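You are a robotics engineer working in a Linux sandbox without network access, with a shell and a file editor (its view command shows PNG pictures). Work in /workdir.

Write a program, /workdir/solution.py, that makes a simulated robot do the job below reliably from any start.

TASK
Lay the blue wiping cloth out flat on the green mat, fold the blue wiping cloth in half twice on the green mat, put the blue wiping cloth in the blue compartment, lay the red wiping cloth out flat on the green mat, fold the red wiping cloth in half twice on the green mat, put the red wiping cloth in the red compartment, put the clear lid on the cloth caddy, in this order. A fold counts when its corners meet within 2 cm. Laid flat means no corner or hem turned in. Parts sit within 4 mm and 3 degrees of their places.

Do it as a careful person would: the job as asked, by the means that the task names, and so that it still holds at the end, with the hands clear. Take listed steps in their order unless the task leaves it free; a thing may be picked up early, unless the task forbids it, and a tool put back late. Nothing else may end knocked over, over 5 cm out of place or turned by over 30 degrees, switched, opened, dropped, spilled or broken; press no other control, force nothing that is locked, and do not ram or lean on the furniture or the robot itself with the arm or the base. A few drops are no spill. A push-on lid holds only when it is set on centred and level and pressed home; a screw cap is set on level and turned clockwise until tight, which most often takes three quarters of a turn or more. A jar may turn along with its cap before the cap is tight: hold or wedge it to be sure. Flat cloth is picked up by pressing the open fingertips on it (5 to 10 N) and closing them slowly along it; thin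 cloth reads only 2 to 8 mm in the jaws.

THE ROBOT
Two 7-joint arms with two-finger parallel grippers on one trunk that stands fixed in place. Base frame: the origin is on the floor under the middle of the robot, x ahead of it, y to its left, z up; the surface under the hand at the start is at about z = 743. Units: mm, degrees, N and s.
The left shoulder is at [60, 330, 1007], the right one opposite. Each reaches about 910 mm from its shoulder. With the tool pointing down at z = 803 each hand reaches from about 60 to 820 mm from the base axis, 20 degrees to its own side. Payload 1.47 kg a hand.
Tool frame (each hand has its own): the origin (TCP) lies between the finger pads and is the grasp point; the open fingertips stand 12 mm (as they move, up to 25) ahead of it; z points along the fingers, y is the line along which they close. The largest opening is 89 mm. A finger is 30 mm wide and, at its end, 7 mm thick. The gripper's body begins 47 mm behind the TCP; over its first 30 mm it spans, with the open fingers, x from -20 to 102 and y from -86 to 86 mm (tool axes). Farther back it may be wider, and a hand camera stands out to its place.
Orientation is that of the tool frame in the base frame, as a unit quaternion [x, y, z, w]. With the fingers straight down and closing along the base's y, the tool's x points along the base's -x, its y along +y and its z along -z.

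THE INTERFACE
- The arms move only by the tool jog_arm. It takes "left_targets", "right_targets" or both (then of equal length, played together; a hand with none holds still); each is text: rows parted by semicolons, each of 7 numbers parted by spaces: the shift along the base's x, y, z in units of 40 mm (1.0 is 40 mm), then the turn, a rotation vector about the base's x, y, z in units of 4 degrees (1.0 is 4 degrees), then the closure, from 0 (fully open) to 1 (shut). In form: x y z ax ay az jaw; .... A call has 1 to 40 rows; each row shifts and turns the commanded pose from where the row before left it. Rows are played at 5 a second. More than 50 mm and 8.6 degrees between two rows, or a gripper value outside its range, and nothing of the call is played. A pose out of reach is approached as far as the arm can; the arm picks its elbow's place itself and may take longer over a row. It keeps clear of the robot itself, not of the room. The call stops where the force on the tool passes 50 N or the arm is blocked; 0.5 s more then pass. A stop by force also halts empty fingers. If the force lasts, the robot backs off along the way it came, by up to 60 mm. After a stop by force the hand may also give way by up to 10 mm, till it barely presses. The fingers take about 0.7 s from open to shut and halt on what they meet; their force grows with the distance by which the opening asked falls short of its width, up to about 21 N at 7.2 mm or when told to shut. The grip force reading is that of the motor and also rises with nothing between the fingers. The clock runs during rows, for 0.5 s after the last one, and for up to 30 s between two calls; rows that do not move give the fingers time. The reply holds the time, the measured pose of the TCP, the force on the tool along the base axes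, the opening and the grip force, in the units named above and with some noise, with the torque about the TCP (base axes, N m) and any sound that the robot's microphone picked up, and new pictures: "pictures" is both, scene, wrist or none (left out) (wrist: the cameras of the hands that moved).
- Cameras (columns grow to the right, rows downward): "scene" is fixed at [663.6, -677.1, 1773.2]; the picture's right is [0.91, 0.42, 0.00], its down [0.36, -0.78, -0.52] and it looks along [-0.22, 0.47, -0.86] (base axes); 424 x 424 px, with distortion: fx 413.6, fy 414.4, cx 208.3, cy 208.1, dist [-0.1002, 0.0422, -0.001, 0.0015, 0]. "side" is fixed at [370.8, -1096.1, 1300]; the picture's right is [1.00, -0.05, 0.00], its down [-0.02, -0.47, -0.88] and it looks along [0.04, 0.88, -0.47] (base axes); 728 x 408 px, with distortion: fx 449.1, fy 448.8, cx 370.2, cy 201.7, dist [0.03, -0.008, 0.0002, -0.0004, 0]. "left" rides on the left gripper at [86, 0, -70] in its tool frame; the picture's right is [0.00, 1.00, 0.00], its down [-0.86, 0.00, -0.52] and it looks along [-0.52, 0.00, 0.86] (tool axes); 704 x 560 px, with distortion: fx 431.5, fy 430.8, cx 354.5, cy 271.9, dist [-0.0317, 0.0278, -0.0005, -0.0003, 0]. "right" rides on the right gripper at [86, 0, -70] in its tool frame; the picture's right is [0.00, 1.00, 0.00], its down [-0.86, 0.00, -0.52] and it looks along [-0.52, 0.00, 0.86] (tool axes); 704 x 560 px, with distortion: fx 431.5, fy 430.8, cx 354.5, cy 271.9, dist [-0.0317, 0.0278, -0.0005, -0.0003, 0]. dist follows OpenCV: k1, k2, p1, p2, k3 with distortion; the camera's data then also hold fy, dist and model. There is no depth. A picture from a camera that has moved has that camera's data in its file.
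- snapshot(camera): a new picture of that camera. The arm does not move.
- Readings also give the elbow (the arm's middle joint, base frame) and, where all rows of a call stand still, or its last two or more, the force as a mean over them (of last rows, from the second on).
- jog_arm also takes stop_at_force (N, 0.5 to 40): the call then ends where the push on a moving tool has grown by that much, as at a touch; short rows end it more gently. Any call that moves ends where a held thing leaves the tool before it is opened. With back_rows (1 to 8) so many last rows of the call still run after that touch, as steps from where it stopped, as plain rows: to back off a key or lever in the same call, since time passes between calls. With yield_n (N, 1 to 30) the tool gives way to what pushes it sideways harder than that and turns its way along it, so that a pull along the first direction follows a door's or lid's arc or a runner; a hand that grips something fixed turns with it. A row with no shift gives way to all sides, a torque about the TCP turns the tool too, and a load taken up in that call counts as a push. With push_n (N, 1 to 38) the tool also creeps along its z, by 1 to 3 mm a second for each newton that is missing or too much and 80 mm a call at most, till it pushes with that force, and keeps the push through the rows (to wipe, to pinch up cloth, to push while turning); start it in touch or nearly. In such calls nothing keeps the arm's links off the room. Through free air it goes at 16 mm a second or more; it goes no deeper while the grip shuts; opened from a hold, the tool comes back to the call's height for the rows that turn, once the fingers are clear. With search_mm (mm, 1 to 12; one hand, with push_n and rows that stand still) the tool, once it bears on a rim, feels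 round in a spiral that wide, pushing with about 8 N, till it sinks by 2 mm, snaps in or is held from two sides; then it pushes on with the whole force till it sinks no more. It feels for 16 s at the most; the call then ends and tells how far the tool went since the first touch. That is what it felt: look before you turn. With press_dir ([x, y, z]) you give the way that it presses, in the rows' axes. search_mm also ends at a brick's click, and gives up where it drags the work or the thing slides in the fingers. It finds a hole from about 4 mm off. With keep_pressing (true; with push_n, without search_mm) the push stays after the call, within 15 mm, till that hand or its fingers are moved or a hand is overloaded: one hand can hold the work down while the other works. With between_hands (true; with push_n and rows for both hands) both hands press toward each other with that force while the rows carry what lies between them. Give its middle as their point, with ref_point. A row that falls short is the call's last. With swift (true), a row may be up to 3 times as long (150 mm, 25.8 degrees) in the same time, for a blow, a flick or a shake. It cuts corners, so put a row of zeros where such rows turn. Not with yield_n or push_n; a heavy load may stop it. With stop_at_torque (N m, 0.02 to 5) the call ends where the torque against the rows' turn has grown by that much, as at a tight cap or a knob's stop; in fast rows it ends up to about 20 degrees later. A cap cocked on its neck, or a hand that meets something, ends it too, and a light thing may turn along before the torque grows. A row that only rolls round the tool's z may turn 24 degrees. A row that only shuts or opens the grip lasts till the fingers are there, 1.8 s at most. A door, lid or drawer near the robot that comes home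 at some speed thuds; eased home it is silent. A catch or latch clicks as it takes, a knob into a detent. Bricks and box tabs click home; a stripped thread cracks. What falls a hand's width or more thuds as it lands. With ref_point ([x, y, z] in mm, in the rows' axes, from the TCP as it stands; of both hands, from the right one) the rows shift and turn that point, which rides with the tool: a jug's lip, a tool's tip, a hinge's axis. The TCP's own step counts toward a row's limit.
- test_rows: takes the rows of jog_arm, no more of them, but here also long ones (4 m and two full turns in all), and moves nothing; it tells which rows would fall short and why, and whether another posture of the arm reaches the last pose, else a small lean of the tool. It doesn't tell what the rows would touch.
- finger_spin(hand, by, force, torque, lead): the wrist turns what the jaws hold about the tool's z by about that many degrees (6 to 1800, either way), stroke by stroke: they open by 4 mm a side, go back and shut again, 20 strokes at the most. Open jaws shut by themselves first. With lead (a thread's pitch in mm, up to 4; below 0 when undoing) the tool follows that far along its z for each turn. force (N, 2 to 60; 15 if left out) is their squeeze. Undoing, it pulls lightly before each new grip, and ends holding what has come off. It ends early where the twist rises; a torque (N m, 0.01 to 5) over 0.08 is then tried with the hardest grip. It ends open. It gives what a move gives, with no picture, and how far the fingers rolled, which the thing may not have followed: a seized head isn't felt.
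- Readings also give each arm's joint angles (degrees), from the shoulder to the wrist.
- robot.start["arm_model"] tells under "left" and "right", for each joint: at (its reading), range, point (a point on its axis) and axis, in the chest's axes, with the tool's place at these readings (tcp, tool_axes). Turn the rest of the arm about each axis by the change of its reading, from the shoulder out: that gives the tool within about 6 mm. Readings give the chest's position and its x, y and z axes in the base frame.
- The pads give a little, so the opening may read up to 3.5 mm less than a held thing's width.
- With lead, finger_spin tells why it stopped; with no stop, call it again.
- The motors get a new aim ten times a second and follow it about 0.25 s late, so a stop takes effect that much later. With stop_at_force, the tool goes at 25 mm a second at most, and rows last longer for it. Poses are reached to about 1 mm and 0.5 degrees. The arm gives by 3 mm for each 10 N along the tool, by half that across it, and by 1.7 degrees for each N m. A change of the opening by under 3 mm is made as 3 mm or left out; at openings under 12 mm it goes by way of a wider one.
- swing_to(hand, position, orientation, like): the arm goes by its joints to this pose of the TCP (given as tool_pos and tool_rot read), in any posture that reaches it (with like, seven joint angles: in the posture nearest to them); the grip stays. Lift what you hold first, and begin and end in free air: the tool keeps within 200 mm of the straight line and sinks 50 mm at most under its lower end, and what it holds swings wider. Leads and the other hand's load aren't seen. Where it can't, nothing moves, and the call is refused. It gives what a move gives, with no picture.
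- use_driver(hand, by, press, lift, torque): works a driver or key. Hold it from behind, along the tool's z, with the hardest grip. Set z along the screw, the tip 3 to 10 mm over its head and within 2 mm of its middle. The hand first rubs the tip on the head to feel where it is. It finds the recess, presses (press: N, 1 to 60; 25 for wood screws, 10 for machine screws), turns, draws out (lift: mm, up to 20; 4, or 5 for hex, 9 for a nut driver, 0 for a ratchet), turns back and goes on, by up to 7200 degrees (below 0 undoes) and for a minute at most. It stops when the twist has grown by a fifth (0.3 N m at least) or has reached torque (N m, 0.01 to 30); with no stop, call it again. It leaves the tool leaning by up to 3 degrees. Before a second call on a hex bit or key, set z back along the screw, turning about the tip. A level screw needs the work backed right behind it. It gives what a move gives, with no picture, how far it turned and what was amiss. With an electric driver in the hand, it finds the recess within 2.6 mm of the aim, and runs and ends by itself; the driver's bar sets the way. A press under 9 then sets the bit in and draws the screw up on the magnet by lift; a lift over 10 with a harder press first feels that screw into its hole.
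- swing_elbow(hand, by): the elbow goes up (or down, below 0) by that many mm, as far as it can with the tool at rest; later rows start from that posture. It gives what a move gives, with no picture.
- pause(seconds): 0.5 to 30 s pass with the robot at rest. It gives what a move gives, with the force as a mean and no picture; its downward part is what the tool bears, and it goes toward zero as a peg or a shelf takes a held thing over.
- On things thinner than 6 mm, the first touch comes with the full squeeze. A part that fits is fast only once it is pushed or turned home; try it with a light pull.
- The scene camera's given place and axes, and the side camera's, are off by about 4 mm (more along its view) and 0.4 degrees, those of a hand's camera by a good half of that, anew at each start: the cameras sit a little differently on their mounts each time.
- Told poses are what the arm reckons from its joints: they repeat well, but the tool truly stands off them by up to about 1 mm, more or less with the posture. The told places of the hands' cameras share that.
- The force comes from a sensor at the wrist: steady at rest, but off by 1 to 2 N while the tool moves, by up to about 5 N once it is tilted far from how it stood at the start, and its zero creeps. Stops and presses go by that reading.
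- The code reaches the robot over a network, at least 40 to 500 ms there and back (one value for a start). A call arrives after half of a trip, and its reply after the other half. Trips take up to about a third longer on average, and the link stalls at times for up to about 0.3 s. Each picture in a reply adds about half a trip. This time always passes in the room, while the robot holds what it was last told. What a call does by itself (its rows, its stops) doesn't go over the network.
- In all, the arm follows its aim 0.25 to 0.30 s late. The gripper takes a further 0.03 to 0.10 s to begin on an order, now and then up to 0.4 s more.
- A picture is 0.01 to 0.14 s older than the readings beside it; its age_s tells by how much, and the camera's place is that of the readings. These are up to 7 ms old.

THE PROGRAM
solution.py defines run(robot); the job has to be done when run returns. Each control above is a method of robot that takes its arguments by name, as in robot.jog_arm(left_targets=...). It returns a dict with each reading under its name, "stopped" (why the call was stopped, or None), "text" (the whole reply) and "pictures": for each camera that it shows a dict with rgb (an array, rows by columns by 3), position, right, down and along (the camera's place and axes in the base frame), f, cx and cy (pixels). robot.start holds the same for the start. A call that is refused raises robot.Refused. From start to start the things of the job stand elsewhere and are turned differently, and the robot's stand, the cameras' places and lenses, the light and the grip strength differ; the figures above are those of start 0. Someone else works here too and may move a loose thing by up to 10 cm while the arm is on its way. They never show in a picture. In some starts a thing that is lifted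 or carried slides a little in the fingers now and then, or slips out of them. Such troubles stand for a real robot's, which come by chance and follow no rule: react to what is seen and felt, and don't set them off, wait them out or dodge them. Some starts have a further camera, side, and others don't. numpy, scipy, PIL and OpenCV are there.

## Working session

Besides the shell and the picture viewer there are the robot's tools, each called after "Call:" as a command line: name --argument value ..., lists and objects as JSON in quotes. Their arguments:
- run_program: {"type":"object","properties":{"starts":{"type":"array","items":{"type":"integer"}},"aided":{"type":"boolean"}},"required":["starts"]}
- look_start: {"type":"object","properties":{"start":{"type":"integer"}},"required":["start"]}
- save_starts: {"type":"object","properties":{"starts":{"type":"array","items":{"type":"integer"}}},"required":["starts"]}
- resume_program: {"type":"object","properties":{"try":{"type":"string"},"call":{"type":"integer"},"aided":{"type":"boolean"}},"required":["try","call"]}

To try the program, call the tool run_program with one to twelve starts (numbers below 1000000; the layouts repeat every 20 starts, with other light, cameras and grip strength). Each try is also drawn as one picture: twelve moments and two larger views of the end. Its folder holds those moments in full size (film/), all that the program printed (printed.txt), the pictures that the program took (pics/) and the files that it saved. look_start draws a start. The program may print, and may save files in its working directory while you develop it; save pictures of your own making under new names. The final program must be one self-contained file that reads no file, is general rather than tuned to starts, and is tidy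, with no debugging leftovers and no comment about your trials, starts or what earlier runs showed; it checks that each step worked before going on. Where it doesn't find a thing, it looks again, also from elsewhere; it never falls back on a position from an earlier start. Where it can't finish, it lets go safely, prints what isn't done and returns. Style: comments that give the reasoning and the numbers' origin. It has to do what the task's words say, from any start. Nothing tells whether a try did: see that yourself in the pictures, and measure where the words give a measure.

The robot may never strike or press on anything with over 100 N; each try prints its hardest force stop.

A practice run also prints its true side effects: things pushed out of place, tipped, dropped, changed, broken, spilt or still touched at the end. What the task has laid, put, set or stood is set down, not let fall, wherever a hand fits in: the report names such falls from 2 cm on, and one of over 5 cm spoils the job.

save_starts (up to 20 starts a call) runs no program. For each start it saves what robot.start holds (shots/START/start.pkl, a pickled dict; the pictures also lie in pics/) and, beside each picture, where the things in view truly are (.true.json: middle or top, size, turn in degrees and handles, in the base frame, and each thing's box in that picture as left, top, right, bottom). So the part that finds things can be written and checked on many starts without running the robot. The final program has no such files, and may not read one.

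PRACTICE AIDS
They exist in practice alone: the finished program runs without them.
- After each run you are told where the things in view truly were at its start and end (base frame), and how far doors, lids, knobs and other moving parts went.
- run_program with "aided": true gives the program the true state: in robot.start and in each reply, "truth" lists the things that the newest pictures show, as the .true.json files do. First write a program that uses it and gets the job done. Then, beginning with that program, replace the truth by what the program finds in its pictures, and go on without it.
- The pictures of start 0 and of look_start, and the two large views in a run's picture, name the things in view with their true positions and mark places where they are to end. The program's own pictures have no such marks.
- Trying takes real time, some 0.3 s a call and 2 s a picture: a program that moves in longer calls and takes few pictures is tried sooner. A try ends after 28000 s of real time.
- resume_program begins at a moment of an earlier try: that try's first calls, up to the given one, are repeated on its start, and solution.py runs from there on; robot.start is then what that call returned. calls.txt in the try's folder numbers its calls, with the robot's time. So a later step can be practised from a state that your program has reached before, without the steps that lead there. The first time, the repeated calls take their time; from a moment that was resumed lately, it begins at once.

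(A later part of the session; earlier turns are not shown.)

```bash
cd /workdir; sed -n 1,340p src/d_job.py
```

```text
# ---------------------------------------------------------------- the job

LOOK_YAW = {"left": 90.0, "right": -150.0}
V = dict(back=6.0, hstep=40.0, w=58.0, lean=25.0, land=8.0, tail=50.0, zb=10.0, up=8.0, taut=0.0,
         deep=42.0, off=6.0, bite=0.5, spress=5.0, sx=8.0, sy=-12.0, sopen=80.0, sforce=3.0)
FAR = -0.012             # a hanging cloth ends in a corner: each mm from the hold lessens a bend's doubt
OPEN = 0.72 * SEEN ** 2  # ridges and a pleat cover up a quarter at most; more is a flap


class Job:
    def __init__(self, robot):
        self.robot = robot
        self.arms = Arms(robot)
        self.hands = Handling(self.arms)
        self.mat = None
        self.places = {}
        self.begin_cloth()

    def begin_cloth(self):
        self.hint = (np.zeros(2), 0.0)  # a place, and the doubt that each mm away from it adds to a corner
        self.tried = []                 # corners where a pinch has failed since the cloth last moved
        self.hem = (np.zeros(2), 0)     # the hem that was laid last, and how many times running
        self.misses = 0                 # lays running that have left a flap
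        self.near_misses = 0            # lays that have left it open, but not quite flat

    # ---- looking

    def aside(self, hand):
        """Where a hand waits outside the other's view of the mat."""
        return pose((self.mat[0] - 80, self.mat[1] + (420 if hand == "left" else -380)), 900, self.arms.pose[hand][3], 40.0)

    def make_room(self, hand):
        """Send the other hand aside if it is not there yet."""
        goal = self.aside(OTHER[hand])
        if length((goal - self.arms.pose[OTHER[hand]])[:3]) > 20:
            self.arms.travel({OTHER[hand]: goal})

    def look(self, hand, xy, height=420.0, alone=False, yaw=None):
        """A top view round xy. The other hand steps aside unless this one moves `alone`."""
        goals = {hand: look_pose(xy, height, LOOK_YAW[hand] if yaw is None else yaw)}
        if not alone:
            goals[OTHER[hand]] = self.aside(OTHER[hand])
        self.arms.travel(goals)
        return TopView(self.arms.picture(hand), xy)

    def mat_from(self, hand, yaw):
        view = self.look(hand, self.mat, yaw=yaw)
        return view.patches(colour_mask(view.rgb, "green"), 15000)[0]

    def find_mat(self):
        guess = np.array([480.0, 0.0])
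        views = [TopView(shot, guess, (400, 500)) for shot in self.robot.start["pictures"].values()]
        seen = [p for v in views for p in v.patches(colour_mask(v.rgb, "green"), 15000)]
        self.mat = max(seen, key=lambda p: p.area).centre if seen else guess
        for _ in range(3):
            first, guess = self.mat_from("right", -85.0), self.mat
            self.mat, _, self.mat_size = first.box()
            if length(self.mat - guess) < 40:
                break
        # A camera's error on its mount turns with the hand: looks from two sides tell it from the mat's place.
        mats = first, self.mat_from("right", -205.0), self.mat_from("left", 100.0)
        axes = [np.array([m.view.shot["right"], m.view.shot["down"]])[:, :2].T for m in mats]
        error = np.linalg.solve(axes[0] - axes[1], mats[0].box()[0] - mats[1].box()[0])
        self.mat = self.mat - axes[0] @ error
        self.arms.camera_error = {"right": error, "left": np.linalg.solve(axes[2], mats[2].box()[0] - self.mat)}
        print("mats", [(m.box()[0].round(1), m.box()[2].round(1)) for m in mats])
        # The cloth is worked on a little toward the robot, where both hands reach all of it.
        self.middle = self.mat + [-12.0, np.clip(-0.1 * self.mat[1], -8, 8)]
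        self.caddy = self.mat + [0, -300]

    def cloth_in(self, view, colour):
        """The cloth on the table; the caddy's floors and things beyond the table have its colour too."""
        found = [p for p in view.cloths(colour) if p.area > 6000 and p.centre[1] > self.mat[1] - 200
                 and p.centre[0] > self.mat[0] - 260 and length(p.centre - self.mat) < 560]
        return min(found, key=lambda p: length(p.centre - self.mat), default=None)

    def find_cloth(self, colour, height=420.0):
        """Look where the cloth was last seen or laid, then all over the table."""
        search = self.mat + np.array([(0, 300), (0, 0), (200, 300), (0, 480), (220, 0)])
        for place in [self.places.get(colour, search[0]), *search]:
            for _ in range(3):
                hand = "left" if place[1] > self.mat[1] + 120 else "right"
                cloth = self.cloth_in(self.look(hand, place, height), colour)
                if cloth is None:
                    break
                off, place = length(cloth.centre - place), cloth.centre
                self.places[colour] = place
                if cloth.whole and off < 150 or off < 30:
                    break
            if cloth is not None:
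                return cloth
        raise Trouble("the %s cloth is not in view" % colour)

    def held_cloth(self, colour, hand, xy):
        cloth = self.cloth_in(self.look(hand, xy, 380.0, alone=True), colour)
        if cloth is None:
            raise Trouble("the %s cloth is not where it was laid" % colour)
        return cloth

    # ---- laying flat

    def floor(self, xy):
        return MAT_Z if (abs(xy - self.mat) < self.mat_size / 2 + 15).all() else TABLE_Z

    def failures_at(self, corner):
        return sum(length(corner.place - place) < 45 for place in self.tried)

    def corner_hold(self, hand, cloth, corner, edge):
        """Place and yaw for a pinch at a corner, its ridge along the edge that leaves by `edge`.

        A pinch at the very tip would kink it, and each failure sends the next one farther in. As in
        a pair of hands, the left hand has its camera over the edge, the right one away from it.
        """
        inward = across(edge) * np.sign(across(edge) @ corner.inward)
        deeper = 16 * min(self.failures_at(corner), 2)
        spot = cloth.foothold(corner.place + (32 + deeper) * edge + (42 + deeper) * inward, edge, 36.0)
        return spot, yaw_along(hand, OUTWARD[hand] * edge)

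    def next_hold(self, hand, cloth, released):
        """The best corner for this hand while the other one holds on, with its spot and yaw; or None."""
        arms, options = self.arms, []
        held = arms.pose[OTHER[hand]][:2]
        for corner in cloth.corners():
            toward = unit(held - corner.place)
            for edge in (corner.ahead, corner.behind):
                spot, yaw = self.corner_hold(hand, cloth, corner, edge)
                fresh = all(length(spot - place) > 70 for place in released)
                if fresh and arms.reaches(hand, spot) and all(
                        arms.gap({hand: pose(spot, MAT_Z + up, yaw, 36.0)}) > 8 for up in (0, 35, 70, 100)):
                    doubt = corner.doubt + FAR * length(held - corner.place) + self.failures_at(corner) / 2
                    options.append((doubt - edge @ toward / 2 + abs(yaw - PAIR_YAW[hand]) / 180, corner, spot, yaw))
        return min(options, key=lambda o: o[0])[1:] if options else None

    def measure_drop(self, colour, spot):
        """How far the cloth hangs from the left hand, seen from the side by the right one."""
        arms, side_look = self.arms, pose(spot - [45, 250], MAT_Z + 160, -100.0, 89.0, 85.0)
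        arms.move({"right": [changed(side_look, pitch=50.0), side_look]})
        self.hands.check_holds(["left"])
        drop = hanging_length(arms.picture("right"), arms.tip("left"), colour, self.mat)
        if drop is None:
            # A short one ends above the background that it can be told from.
            arms.shift(["left"], (0, 0, -105), hold=1)
            drop = hanging_length(arms.picture("right"), arms.tip("left"), colour, self.mat)
        return drop or 130.0

    def trail(self, colour, cloth):
        """Lift a heap by its best corner and draw it out long over the mat; returns how far it hung."""
        arms, hands = self.arms, self.hands
        corners = [c for c in cloth.corners() if arms.reaches("left", c.place + 50 * c.inward)]
        if not corners:
            raise Trouble("no corner of the %s cloth is within reach" % colour)
        corner = min(corners, key=lambda c: c.doubt + self.failures_at(c) + self.hint[1] * length(c.place - self.hint[0]))
        self.make_room("left")
        edge = max((corner.ahead, corner.behind), key=lambda e: abs(e[1]))
        spot = self.corner_hold("left", cloth, corner, edge)[0]
        press = 8.0 if self.tried else 4.0
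        self.tried.append(corner.place)
        hands.pinch({"left": (spot, yaw_for("left", edge, 90.0))}, press=press, floor=self.floor(spot))
        hands.check_holds(["left"])
        self.places[colour], self.tried = self.middle, []
        hang = pose(self.mat + [0, 40], MAT_Z + 375, PAIR_YAW["left"])
        arms.move({"left": [changed(arms.pose["left"], z=MAT_Z + 200), hang]})
        if arms.wound_up("left"):
            arms.unwind("left")
            arms.move({"left": hang}, hold=5)
        drop = self.measure_drop(colour, hang[:2])
        way, lane = ramp(drop, 18), self.mat + [-90, -160]
        arms.move({"left": pose(lane, MAT_Z + way[0][1] + CLEAR, PAIR_YAW["left"]),
                   "right": pose(lane - [0, 330], MAT_Z + 240, -120.0, 89.0, LOOK_PITCH)}, hold=2)
        hands.lay(["left"], (0, 1), way, land=8.0, step=34.0)
        self.hint = (arms.pose["left"][:2].copy(), FAR)
        self.places[colour] = self.hint[0] - [0, drop / 2]
        return drop

    def lay_pair(self, way, points, span, yaws=None, **landing):
        """Lay a cloth from both hands so that it would lie in the middle of the mat."""
        # The way begins no nearer than 185 mm, where the hands would meet the arms' feet.
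        start = max(self.middle[0] + (80 - points[-1][0]) * way, 185.0)
        self.tried = []
        self.hands.carry_pair(np.array([start, self.middle[1]]), MAT_Z + points[0][1] + CLEAR, span, yaws)
        self.hands.lay(HANDS, (way, 0), points, **landing)
        self.hint = (np.array([self.arms.pose["left"][0], self.middle[1]]), 0.0)

    def unfurl(self, colour, cloth):
        """Open a heap so that a hem lies free.

        Drawn out by one corner, it ends in the opposite one. Laid down from these two it is
        a triangle, whose tip is a third corner; from that and its neighbour it falls open.
        """
        arms, hands = self.arms, self.hands
        # From a corner it hangs by 255 mm or more; else the next lift goes by the tip that trails now.
        if self.trail(colour, cloth) < 248:
            return hands.let_go(["left"])
        cloth, released = self.held_cloth(colour, "right", arms.pose["left"][:2] - [0, 230]), []
        for hand, way in (("right", 1), ("left", -1), ("right", 1)):
            if not self.take_corner(hand, colour, cloth, released):
                break
            # Pinches at the ends of an edge are up to 225 mm apart, those across the cloth about 260.
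            # Across it the weave gives, and stays sheared if it is pulled much farther.
            span = hands.stretch(270.0)
            print("span %.0f" % span)
            if span < 140:
                raise Trouble("the hands hold the cloth too near together")
            crosswise = span > 235
            self.lay_pair(way, ramp(172, 24) if crosswise else ramp(218, 18), span, PAIR_YAW, land=7.0, step=34.0)
            self.places[colour] = self.middle
            if not crosswise:
                break
            free = OTHER[hand]
            released = [arms.pose[free][:2]]
            hands.let_go([free])
            arms.raise_elbows([hand])
            cloth = self.held_cloth(colour, free, self.middle + [-20 * way, 40 * OUTWARD[free]])
        hands.let_go([h for h in HANDS if arms.pose[h][6] == 0])

    def take_corner(self, hand, colour, cloth, released):
        """Pinch one layer at the best free corner; a miss or a double pinch is tried anew."""
        arms, press = self.arms, 4.0
        for tries_left in (2, 1, 0):
            hold = self.next_hold(hand, cloth, released)
            if hold is None:
                break
            corner, spot, yaw = hold
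            self.tried.append(corner.place)
            self.hands.pinch({hand: (spot, yaw)}, press=press, floor=self.floor(spot))
            if arms.width(hand) < HELD:
                press = 8.0
            elif arms.width(hand) < DOUBLE or not tries_left:
                return True
            else:
                # The pinch has raised the upper layer from the lower one, which a lighter one leaves lying.
                press = 2.5
                arms.move({hand: changed(arms.pose[hand], (*(-20 * corner.inward), -8))})
                self.hands.let_go([hand])
            cloth = self.held_cloth(colour, hand, spot + 0.2 * (spot - arms.pose[OTHER[hand]][:2]))
        return False

    def hem_holds(self, cloth, ways, inset):
        """The best two pinches `inset` from a hem's ends, and the side (1 far, -1 near) that it has to go to."""
        arms, options = self.arms, []
        for doubt, first, last in cloth.hems():
            edge = unit(last - first)
            spots = [cloth.foothold(end + inset[0] * s * edge + inset[1] * across(edge), edge, 36.0, 40)
                     for end, s in ((first, 1), (last, -1))]
            # What one lay by a hem has not mended, a second one by the same hem seldom does.
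            repeats = self.hem[1] * (length((first + last) / 2 - self.hem[0]) < 90)
            # The cloth has to trail on the side that it lies on now, or the held hem turns over.
            for way in ways:
                spot = dict(zip(("right", "left"), spots[::way]))
                turn = np.degrees(np.arctan2(*(way * edge)))
                if abs(turn) > 105 or not all(arms.reaches(h, spot[h]) for h in HANDS):
                    continue
                for rank, ends in enumerate(((90, -270), (90, -90), (270, -90), (270, -270))):
                    yaws = {h: end - turn for h, end in zip(HANDS, ends)}
                    if (all(YAW_RANGE[h][0] <= yaws[h] <= YAW_RANGE[h][1] for h in HANDS)
                            and arms.gap({h: pose(spot[h], MAT_Z, yaws[h], 36.0) for h in HANDS}) > 10):
                        options.append((doubt + abs(turn) / 45 + rank / 4 + 3 * repeats,
                                        {h: (spot[h], yaws[h]) for h in HANDS}, way, repeats))
        return min(options, key=lambda o: o[0])[1:] if options else None

    def lay_by_hem(self, holds, way, repeats, inset, press):
        """Take a hem by both ends and lay the cloth down anew; the rest falls open."""
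        arms, hands = self.arms, self.hands
        line = unit(holds["left"][0] - holds["right"][0])
        inward = {h: 10 * (way * across(line) - OUTWARD[h] * line) for h in HANDS}
        hands.pinch_top(holds, inward, press, min(self.floor(xy) for xy, _ in holds.values()))
        span = length((arms.pose["left"] - arms.pose["right"])[:2]) - 1
        # The pinch takes up 18 mm on its inner side.
        self.lay_pair(way, ramp(SIDE - 18 - inset[1], 14), span, step=V["hstep"], back=V["back"])
        hands.spread(HANDS, (way, 0))
        self.hem = (self.hint[0] + [45 * way, 0], repeats + 1)

    def on_mat(self, cloth):
        return bool((abs(cloth.outline - self.mat) < self.mat_size / 2 + 3).all())

    def is_open(self, cloth):
        return cloth.whole and self.on_mat(cloth) and cloth.area > OPEN and abs(cloth.box()[1][1]) < 0.3

    def is_flat(self, cloth):
        """Nothing turned in; and so little slack or shear that the first fold will meet.

        Creases that no lay takes out shorten a side for good, so each lay that leaves it
        as it was makes the check a little milder.
        """
        if not self.is_open(cloth):
            return False
        sides, (cut, dent), mild = cloth.sides(), cloth.flaws(), self.near_misses
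        return (cut < min(9 + mild, 15) and dent < min(14 + mild, 20) and sides.max() > SIDE - 10 - mild
                and np.ptp(sides) < 9 + 2 * mild and abs(cloth.skew()) < 8 + 3 * mild)

    def flatten(self, colour, cloth, folds):
        """One step toward a flat cloth: lay it by a hem, or unfurl it if none shows or that does not help."""
        # Of a failed first fold the near side is a hem; the far one only looks like one.
        # Over a second layer the pinch is light and farther in, where it takes the top one alone.
        ways, inset, press = ((-1,), (34, 44), 3.0) if folds else ((1, -1), (22, 30), 5.0)
        holds = self.hem_holds(cloth, ways, inset) if folds < 2 else None
        self.misses = self.misses + 1 if cloth.area < OPEN else 0
        self.near_misses += self.is_open(cloth)
        if folds > 1:
            self.hint = (cloth.square()[0], 0.05)  # where a packet has its own corners
        if holds is None or self.misses > 2:
            self.misses, self.hem = 0, (np.zeros(2), 0)
            self.unfurl(colour, cloth)
        else:
            self.places[colour] = self.middle
            self.lay_by_hem(*holds, inset, press)

    # ---- folding

    def fold_first(self, cloth):
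        """Lift the cloth along its middle line, so that the halves hang together, and lay it down."""
        hands, ends = self.hands, cloth.square()
        left, right = (ends[0] + ends[1]) / 2, (ends[2] + ends[3]) / 2
        line = unit(right - left)
        left, right = (cloth.halfway(p, line) for p in (left + 23 * line, right - 23 * line))
        line = unit(right - left)
        hands.pinch({"left": (left, yaw_along("left", line)), "right": (right, yaw_along("right", line))}, press=7.0)
        hands.check_holds(HANDS)
        points = ramp(SIDE / 2 - 10, 10, 3.0)
        end = np.clip(500, self.mat[0] - 25, self.mat[0] + 55)
        hands.carry_pair(np.array([end - points[-1][0], self.middle[1]]), MAT_Z + points[0][1] + CLEAR,
                         length(right - left) + 3, lean=35.0)
        hands.lay(HANDS, (1, 0), points, land=9.0, step=24.0, back=0.0)
        hands.slip_off(HANDS, (1, 0))
        return np.array([end - 50, self.middle[1]])

    def take_ridge(self, strip):
        """Hold a strip across its middle; returns the hands at its far and its near side.

        Only by the crease does a pinch take both layers. It raises them into a ridge, and the
        other hand takes that just over the mat. The hands lean apart to find room so close together.
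        """
        arms, hands, ends = self.arms, self.hands, strip.square()
        crease, hems = (ends[1] + ends[2]) / 2, (ends[0] + ends[3]) / 2
        line = unit(crease - hems)
        crease, hems = (strip.halfway(p, line) for p in (crease - 29 * line, hems + 27 * line))
        line = unit(crease - hems)
        crease, hems = crease + 17 * line, hems - 3 * line
```

```bash
cd /workdir; sed -n 340,670p src/d_job.py; cat dev/t10.py
```

```text
        crease, hems = crease + 17 * line, hems - 3 * line
        # The far side goes to the hand whose shoulder is nearer.
        far, near = HANDS if self.mat[1] > 20 else HANDS[::-1]
        ridge = pose(hems, MAT_Z + V["zb"], yaw_along(near, -line), 60.0, -20.0)
        arms.travel({near: changed(ridge, (*(-90 * line), 66)), far: pose(crease, TRAVEL_Z, yaw_along(far, line), V["w"])})
        for opening, press in ((V["w"], 10.0), (V["w"] + 8, 16.0)):
            hands.pinch({far: (crease, yaw_along(far, line))}, opening, press, MAT_Z + 1, pace=6.0)
            if DOUBLE < arms.width(far) < JAMMED:
                break
            hands.smooth_out(far, opening)
        else:
            raise Trouble("the crease is not in the fingers")
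        arms.shift([far], (0, 0, V["up"]), pitch=-20.0)
        arms.move({near: [changed(ridge, (*(-10 * line), 56)), ridge]}, 25.0)
        for z in (V["zb"], 6.5):
            shut = [changed(ridge, z=MAT_Z + z, opening=w, yaw=ridge[3] + 0.6 * (k % 2))
                    for k, w in enumerate((60, 60, 45, 30, 20, 13, 0, 0, 0))]
            arms.move({near: shut}, 20.0)
            print("     ridge", z, arms.width(far), arms.width(near), arms.force(near))
            if arms.width(near) > DOUBLE:
                break
        hands.check_holds(HANDS)
        return far, near

    def fold_second(self, strip):
        """The same across the strip, laid toward the caddy."""
        arms, hands = self.arms, self.hands
        far, near = self.take_ridge(strip)
        span = length((arms.pose[far] - arms.pose[near])[:2]) + V["taut"]
        points = ramp(102 + arms.pose[near][2] - MAT_Z, 13, 3.0)
        # A last, low stretch draws the bottom layer straight.
        points += [(points[-1][0] + 0.7 * V["tail"], 20.0), (points[-1][0] + V["tail"], V["land"] + 4)]
        end = np.array([arms.pose[far][0] - span / 2, self.mat[1] - 45])
        ways = {}
        for h, side in ((far, 1), (near, -1)):
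            yaw, z = yaw_along(h, (side, 0)), MAT_Z + points[0][1] + CLEAR
            start = pose(end + [side * span / 2, points[-1][0]], z, yaw, 0.0, -20.0)
            ways[h] = [changed(arms.pose[h], z=z), changed(start, roll=roll_for(yaw, (0, -1), V["lean"]))]
        arms.move(ways, 32.0, hold=3)
        hands.check_holds(HANDS)
        self.draw_packet(ways, points)
        hands.slip_off(HANDS, (0, -1))
        arms.move({far: changed(arms.pose[far], (60, 0, 30)), near: changed(arms.pose[near], (-60, 0, 30))})
        return end + [0, 50]

    def draw_packet(self, ways, points):
        self.arms.move({h: [changed(way[-1], (0, -u, z - points[0][1] - CLEAR)) for u, z in points] for h, way in ways.items()}, 24.0)
        self.hands.check_holds(ways)

    def square_up(self, packet):
        """Laying leaves the bottom layer short: a stroke toward the folds brings the upper ones back to it."""
        ends = packet.square()
        along, up = unit(ends[2] - ends[3]), unit(ends[0] - ends[3])
        by = V["sx"] * along + V["sy"] * up
        spot = ends.mean(0) if V["sopen"] > 50 else ends[3] + 45 * along + 45 * up
        ridge = unit(along - up) if V["sopen"] > 50 else along
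        self.hands.stroke("right", spot - by / 2, yaw_for("right", ridge, -180.0), V["sopen"], by, V["sforce"])
        return packet.centre

    def take_packet(self, packet):
        """Scoop a packet up by its last fold; returns how long it trails from the fingers."""
        ends = packet.square()
        back, line = (ends[2] + ends[3]) / 2, unit(ends[2] - ends[3])
        self.hands.scoop("right", back, across(line), yaw_along("right", line))
        if self.arms.width("right") < DOUBLE + 0.5:
            self.arms.shift(["right"], (0, 0, 5), roll=0.0)
            self.hands.let_go(["right"])
            raise Trouble("the fingers hold only a part of the packet")
        return length((ends[0] + ends[1]) / 2 - back) - V["deep"] + 5

    def is_strip(self, cloth):
        if not (cloth.whole and self.on_mat(cloth) and abs(cloth.box()[1][1]) < 0.3):
            return False
        return bool((abs(cloth.box()[2] - [SEEN / 2, SEEN]) < 16).all())

    def is_packet(self, cloth):
        if not (cloth.whole and self.on_mat(cloth) and abs(cloth.box()[1][1]) < 0.5):
            return False
        return bool((abs(cloth.box()[2] - SEEN / 2) < 22).all())

    # ---- stowing

    def find_compartment(self, colour):
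        """Centre and axis of a compartment's coloured floor, and a view of it from straight above."""
        for shift, height in (((0, 0), 330), ((0, 0), 480), ((0, -120), 480)):
            place = self.caddy[:2] + [-90 if colour == "blue" else 90, 0] + shift
            for _ in range(3):
                view = self.look("right", place, height)
                floors = [p for p in view.patches(colour_mask(view.rgb, colour), 22000) if p.area < 36000
                          and length(p.centre - place) < 200]
                if not floors:
                    break
                centre, axis, _ = floors[0].box()
                if height == 330 and length(centre - place) < 25:
                    return centre, axis, view
                place, height = centre, 330
        raise Trouble("the %s compartment is not in view" % colour)

    def carry_in(self, packet, centre, axis):
        """Take the packet by its last fold and draw it over the rim into the compartment."""
        arms, hands, tail = self.arms, self.hands, self.take_packet(packet)
        inward = -across(axis)
        wall, end = centre - 88 * inward, tail + 26
        way = [pose(wall + u * inward, MAT_Z + z, yaw_along("right", axis)) for u, z in
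               ((-55, tail + 35), (0, tail + 12), (0.4 * tail, 46 + 0.35 * tail), (0.8 * tail, 60),
                (end - 10, 42), (end, 24), (end, 11))]
        arms.move({"right": [changed(arms.pose["right"], z=way[0][2]), way[0]]}, 30.0, hold=1)
        hands.check_holds(["right"])
        arms.move({"right": way[1:]}, 16.0)
        hands.check_holds(["right"])
        arms.move({"right": [changed(way[-1], (*(u * inward), up), opening=20.0)
                             for u, up in ((1, 0), (3, 1), (12, 6), (14, 30), (10, 110))]})

    def take_back(self, colour, spot):
        """Draw a cloth out of the caddy, onto the mat."""
        self.hands.pinch({"right": (spot, -180.0)}, 44.0, 7.0, MAT_Z + 6)
        self.hands.check_holds(["right"])
        self.arms.shift(["right"], z=MAT_Z + 330)
        self.places[colour] = self.middle
        self.set_down()

    def is_stowed(self, colour, centre, axis, before):
        self.look("right", centre, 330.0)
        return True

    def stow(self, colour, packet):
        centre, axis, before = self.find_compartment(colour)
        self.carry_in(packet, centre, axis)
        if self.is_stowed(colour, centre, axis, before):
            return True
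        self.take_back(colour, centre)
        return False

    def put_away(self, colour):
        """Each round looks at the cloth and takes the one step that its state calls for."""
        folds = 0
        self.begin_cloth()
        for _ in range(60):
            try:
                cloth = self.find_cloth(colour, 330.0 if folds > 1 else 410.0)
                if folds == 3 and self.is_packet(cloth):
                    if self.stow(colour, cloth):
                        return
                    folds = 0
                elif folds == 2 and self.is_packet(cloth):
                    self.places[colour], folds = self.square_up(cloth), 3
                elif folds == 1 and self.is_strip(cloth):
                    self.places[colour], folds = self.fold_second(cloth), 2
                elif self.is_flat(cloth):
                    self.places[colour], folds = self.fold_first(cloth), 1
                else:
                    failed, folds = folds, 0
                    self.flatten(colour, cloth, failed)
            except Trouble:
                fail()
                self.recover()
        raise Trouble("the %s cloth is not folded and put away" % colour)

    # ---- the lid

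    def locate(self, name, place, finder):
        """What `finder` tells of a rigid thing. Two looks from opposite sides cancel the camera's error."""
        self.make_room("right")
        for shift, height in (((0, 0), 350), ((0, 0), 480), ((130, -60), 480), ((-90, -60), 480), ((0, 120), 480)):
            finds, aim = [], place + shift
            for _ in range(5):
                # The first look is from the side that the wrist is turned to already.
                yaw = -270.0 if (self.arms.pose["right"][3] < -180) != bool(finds) else -90.0
                self.arms.travel({"right": look_pose(aim, height, yaw)})
                found = finder(self.arms.picture("right"), aim)
                if found is None:
                    break
                centred = height == 350 and length(found[:2] - aim) < (18 if finds else 45)
                finds, aim, height = finds + [found] if centred else [], found[:2], 350
                if len(finds) == 2:
                    return np.mean(finds, 0)
        raise Trouble("the %s is not to be found" % name)

    def feel_down(self, p, lowest):
        """Go down from the pose p to the first touch; returns the fingertips' height there."""
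        self.arms.travel({"right": p})
        if not self.arms.move({"right": changed(p, z=lowest)}, 5.0, stop_at_force=4.0):
            return lowest
        return self.arms.tip("right")[2] + tip_shortfall(p[6])

    def take_lid(self, lid, foot):
        """Grip the knob as deep as the lid allows; the lid's foot is no higher than `foot`."""
        arms = self.arms
        # The fingers close along the lid's length, so that its long ends cannot dip.
        above = pose(lid, foot + 46, lid[2] - 90, 60.0, lid[3])
        top = self.feel_down(above, TABLE_Z)
        # Shutting fingers grow longer, so the tips are set 2 mm over the lid as they will be then.
        arms.move({"right": [changed(above, z=top + 2), changed(above, z=top + 2, opening=0.0)]}, hold=3)
        print('grip', top, arms.width('right'))
        if abs(arms.width("right") - KNOB) > 4:
            raise Trouble("the knob is not in the fingers")

    def set_lid(self, place, foot):
        """Carry the lid low to a place (x, y, turn) and set it down with its foot at that height."""
        arms = self.arms
        held = arms.pose["right"]
        # 16 mm over the rim leave room for a lid that sinks in the fingers.
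        over = pose(place, max(RIM_Z + 28, held[2] + 20), place[2] - 90)
        arms.move({"right": [changed(held, z=over[2]), over]}, 30.0, hold=1)
        if abs(arms.width("right") - KNOB) > 4:
            raise Trouble("the lid has slipped")
        over = changed(over, (*(place[:2] - arms.tip("right")[:2]), 0))
        arms.move({"right": changed(over, z=foot + PLATE - 6)}, 3.0, stop_at_force=4.0)
        print('touch', (arms.tip('right') - [*place[:2], foot + PLATE + 2]).round(1))
        self.release_lid()

    def release_lid(self):
        p = changed(self.arms.pose["right"], z=self.arms.tip("right")[2], opening=60.0)
        self.arms.move({"right": [p, p, p, changed(p, (0, 0, 45))]})

    def jiggle_lid(self, caddy):
        """Push the knob 4 mm each way between loose fingers: the lip drops in as it passes its seat."""
        for turn in (caddy[2], caddy[2] - 90):
            over = pose(caddy, RIM_Z + 50, turn - 90, 60.0)
            self.feel_down(over, RIM_Z + PLATE + 4)
            loose = changed(self.arms.pose["right"], opening=KNOB + 5)
            way = [changed(loose, (*(u * heading(turn)), 0)) for u in (0, 0, 6.5, 6.5, -6.5, -6.5, 0)]
            self.arms.move({"right": way + [changed(loose, opening=60.0), over]}, 4.5)

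    def lid_is_home(self, caddy):
        """A lid that is not in its seat has its lip on the rim, 7 mm higher, at one of two opposite corners."""
        corner = 150 * heading(caddy[2]) + 60 * across(heading(caddy[2]))
        tops = [self.feel_down(pose(caddy[:2] + s * corner, RIM_Z + 18, caddy[2] - 90), RIM_Z - 3) for s in (1, -1)]
        self.arms.shift(["right"], z=TRAVEL_Z + 10)
        print('tops', tops)
        return all(abs(top - SEAT_Z - PLATE) < 3 for top in tops)

    def close_caddy(self):
        place, spare = self.caddy[:2] + [40, -240], None
        for _ in range(7):
            lid = self.locate("lid", place, lid_in)
            print('lid', lid.round(1), _thing(self.arms, 'clear lid'))
            try:
                if spare is not None and (abs(lid[:2] - self.caddy[:2]) < LID - 5).all():
                    # It lies wrong on the caddy, or leans on it: back to the table, to begin anew.
                    self.take_lid(lid, RIM_Z)
                    self.set_lid(spare, TABLE_Z)
                else:
                    spare = lid if spare is None else spare
                    self.caddy = self.locate("caddy", self.caddy[:2], caddy_in)
                    self.take_lid(lid, TABLE_Z)
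                    self.set_lid(self.caddy, SEAT_Z)
                    for _ in range(2):
                        if self.lid_is_home(self.caddy):
                            return
                        self.jiggle_lid(self.caddy)
                    if self.lid_is_home(self.caddy):
                        return
            except Trouble:
                fail()
                self.release_lid()
            place = self.arms.pose["right"][:2].copy()
        raise Trouble("the lid is not on the caddy")

    # ---- when a step fails

    def set_down(self):
        """Set down what the hands hold, over the mat, and open them."""
        arms = self.arms
        holding = [h for h in HANDS if arms.pose[h][6] == 0 and arms.width(h) >= HELD]
        for h in set(HANDS) - set(holding):
            if arms.pose[h][2] < TRAVEL_Z - 15:
                self.hands.let_go([h])
            arms.travel({h: self.aside(h)})
        if holding:
            here = np.mean([arms.pose[h][:3] for h in holding], 0)
            # Going down on a slope draws the cloth out long instead of heaping it up.
            shift = self.middle - here[:2]
            shift += unit(shift) * np.clip(here[2] - MAT_Z + 70 - length(shift), 0, 120)
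            arms.move({h: changed(arms.pose[h], (*shift, 0), z=MAT_Z + 14, roll=0.0) for h in holding}, 30.0)
            self.hands.let_go(holding)
            self.hint = (here[:2] + shift, FAR)

    def recover(self):
        """Get the hands free; where the way to the mat is barred, they go straight down and open."""
        arms = self.arms
        for step in (self.set_down, arms.raise_elbows, self.set_down):
            try:
                step()
            except Trouble:
                fail()
                continue
            if step == self.set_down:
                return
        for h in HANDS:
            try:
                if arms.pose[h][6] == 0 and arms.width(h) >= HELD:
                    arms.move({h: changed(arms.pose[h], z=MAT_Z + 14)}, 20.0, stop_at_force=6.0)
                self.hands.let_go([h])
            except Trouble:
                fail()


def hanging_length(shot, top, colour, mat):
    """How far a cloth hangs below the point `top` in a picture from the side, or None."""
    sideways = unit(np.cross([0, 0, 1], top - shot["position"]))
    down, aside = np.mgrid[0:top[2] - MAT_Z, -130:131].astype(float)
    points = top + aside[..., None] * sideways - down[..., None] * np.array([0, 0, 1.0])
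    rgb = cv2.remap(shot["rgb"], project(shot, points).astype(np.float32), None, cv2.INTER_LINEAR)
    # Only the table round the mat counts as background: beyond it stand other coloured things.
    sight = points - shot["position"]
    behind = shot["position"] + sight * ((MAT_Z - shot["position"][2]) / np.minimum(sight[..., 2:], -1))
    clear = (behind[..., 0] > mat[0] - 225) & (np.linalg.norm(behind[..., :2] - mat, axis=-1) < 640)
    mask = cv2.morphologyEx((colour_mask(rgb, colour) & clear).astype(np.uint8), cv2.MORPH_OPEN, disc(3))
    count, _, stats, _ = cv2.connectedComponentsWithStats(cv2.morphologyEx(mask, cv2.MORPH_CLOSE, disc(11)))
    if count < 2:
        return None  # it ends above that background
    part = stats[1 + np.argmax(stats[1:, cv2.CC_STAT_AREA])]
    return float(part[cv2.CC_STAT_TOP] + part[cv2.CC_STAT_HEIGHT]) + 4  # the pale hem goes unseen


def run(robot):
    job = Job(robot)
    try:
        job.find_mat()
        for colour in ("blue", "red"):
            job.put_away(colour)
        job.close_caddy()
    except Trouble as trouble:
        print("Not done:", trouble)
        job.recover()
    job.arms.travel({h: changed(job.aside(h), z=980.0) for h in HANDS})
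# batch harness: real loop, truth gates, every step recorded
LOG['arms'] = None
_fc = Job.find_cloth
def find_cloth(self, *a, **k):
    c = _fc(self, *a, **k); LOG['seenpic'] = LOG['n']
    if LOG.get('pending'):
        kind, d = LOG.pop('pending'); rec(kind, pic=LOG['n'], colour=LOG['colour'], **d)
        if kind in ('f2', 'shear'): print('R', kind, d['v'], '%.0f' % spread(self.arms), layers(self.arms) if own(self.arms) is not None else '')
        if kind == 'f1': print('R', kind, d['v'], [ints(q) for q in pairs(self.arms)])
        if kind == 'hem': print('R', kind, d['v'], 'way', d['way'], d['before']['open'], '->', d['after']['open'], 'flat' if self.is_flat(c) else '')
    return c
Job.find_cloth = find_cloth
def stepped(name, kind, **choices):
    f = getattr(Job, name)
    def g(self, *a):
        v = vary(**choices); REC.clear(); snap(self.arms, 'before'); n = LOG['seenpic']
        r = f(self, *a); snap(self.arms, 'after')
        LOG['pending'] = kind, dict(V=dict(V), v=v, pic0=n, way=a[1] if kind == 'hem' else 0, **REC)
        return r
    setattr(Job, name, g)
stepped('lay_by_hem', 'hem', back=[0, 8])
stepped('fold_first', 'f1')
stepped('fold_second', 'f2', lean=[10, 30], zb=[9, 14], up=[0, 12], w=[50, 58])
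stepped('square_up', 'shear', sopen=[80, 0], sx=[8, 12], sy=[-10, -16])
stepped('unfurl', 'unfurl')
traced(Job, 'square_up')
_strip, _packet = Job.is_strip, Job.is_packet
Job.is_strip = lambda s, c: _strip(s, c) and max(map(length, pairs(s.arms)), default=0) < 26
Job.is_packet = lambda s, c: c.whole and (abs(c.box()[2] - SEEN / 2) < 45).all() and spread(s.arms) < 70
_tp = Job.take_packet
def take_packet(self, packet):
    REC.clear(); REC['v'] = vary(deep=[36, 42], spress=[4, 7], bite=[0, 1]); snap(self.arms, 'before'); REC['pic0'] = LOG['seenpic']
    print('     take', REC['v'])
    try: return _tp(self, packet)
    except Trouble:
        LOG['scoops'] = LOG.get('scoops', 0) + 1
        if LOG['scoops'] > 4: raise Late
        raise
    finally: snap(self.arms, 'hang')
Job.take_packet = take_packet
def is_stowed(self, colour, centre, axis, before):
    n = LOG['n']; self.look("right", centre, 330.0); snap(self.arms, 'after')
    rec('stow', V=V, picb=n, pic=LOG['n'], centre=centre, axis=axis, colour=colour, **REC)
    print('R stow', '%.0f' % spread(self.arms), layers(self.arms), ints(own(self.arms).mean(0)[:2] - centre), ints(np.array(_cloth(self.arms)['centre'][:2]) - centre))
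    LOG['stows'] = LOG.get('stows', 0) + 1
    return colour == 'blue'
Job.is_stowed = is_stowed
_bc = Job.begin_cloth
def begin_cloth(self):
    _bc(self); self.near_misses = 2
Job.begin_cloth = begin_cloth
def run(robot):
    job = Job(robot); arms = LOG['arms'] = job.arms; random.seed(os.urandom(8)); print(os.getcwd())
    LOG['cap'] = 3000
    try:
        job.find_mat(); print('mat', job.mat.round(1), _thing(arms, 'green mat')['top'], arms.camera_error)
        for c in ('blue', 'red'):
            LOG['colour'] = c; job.put_away(c)
    except Late: print('LATE')
    except Exception: fail()
    print('real %.0f' % (time.time() - LOG['t0']))
```

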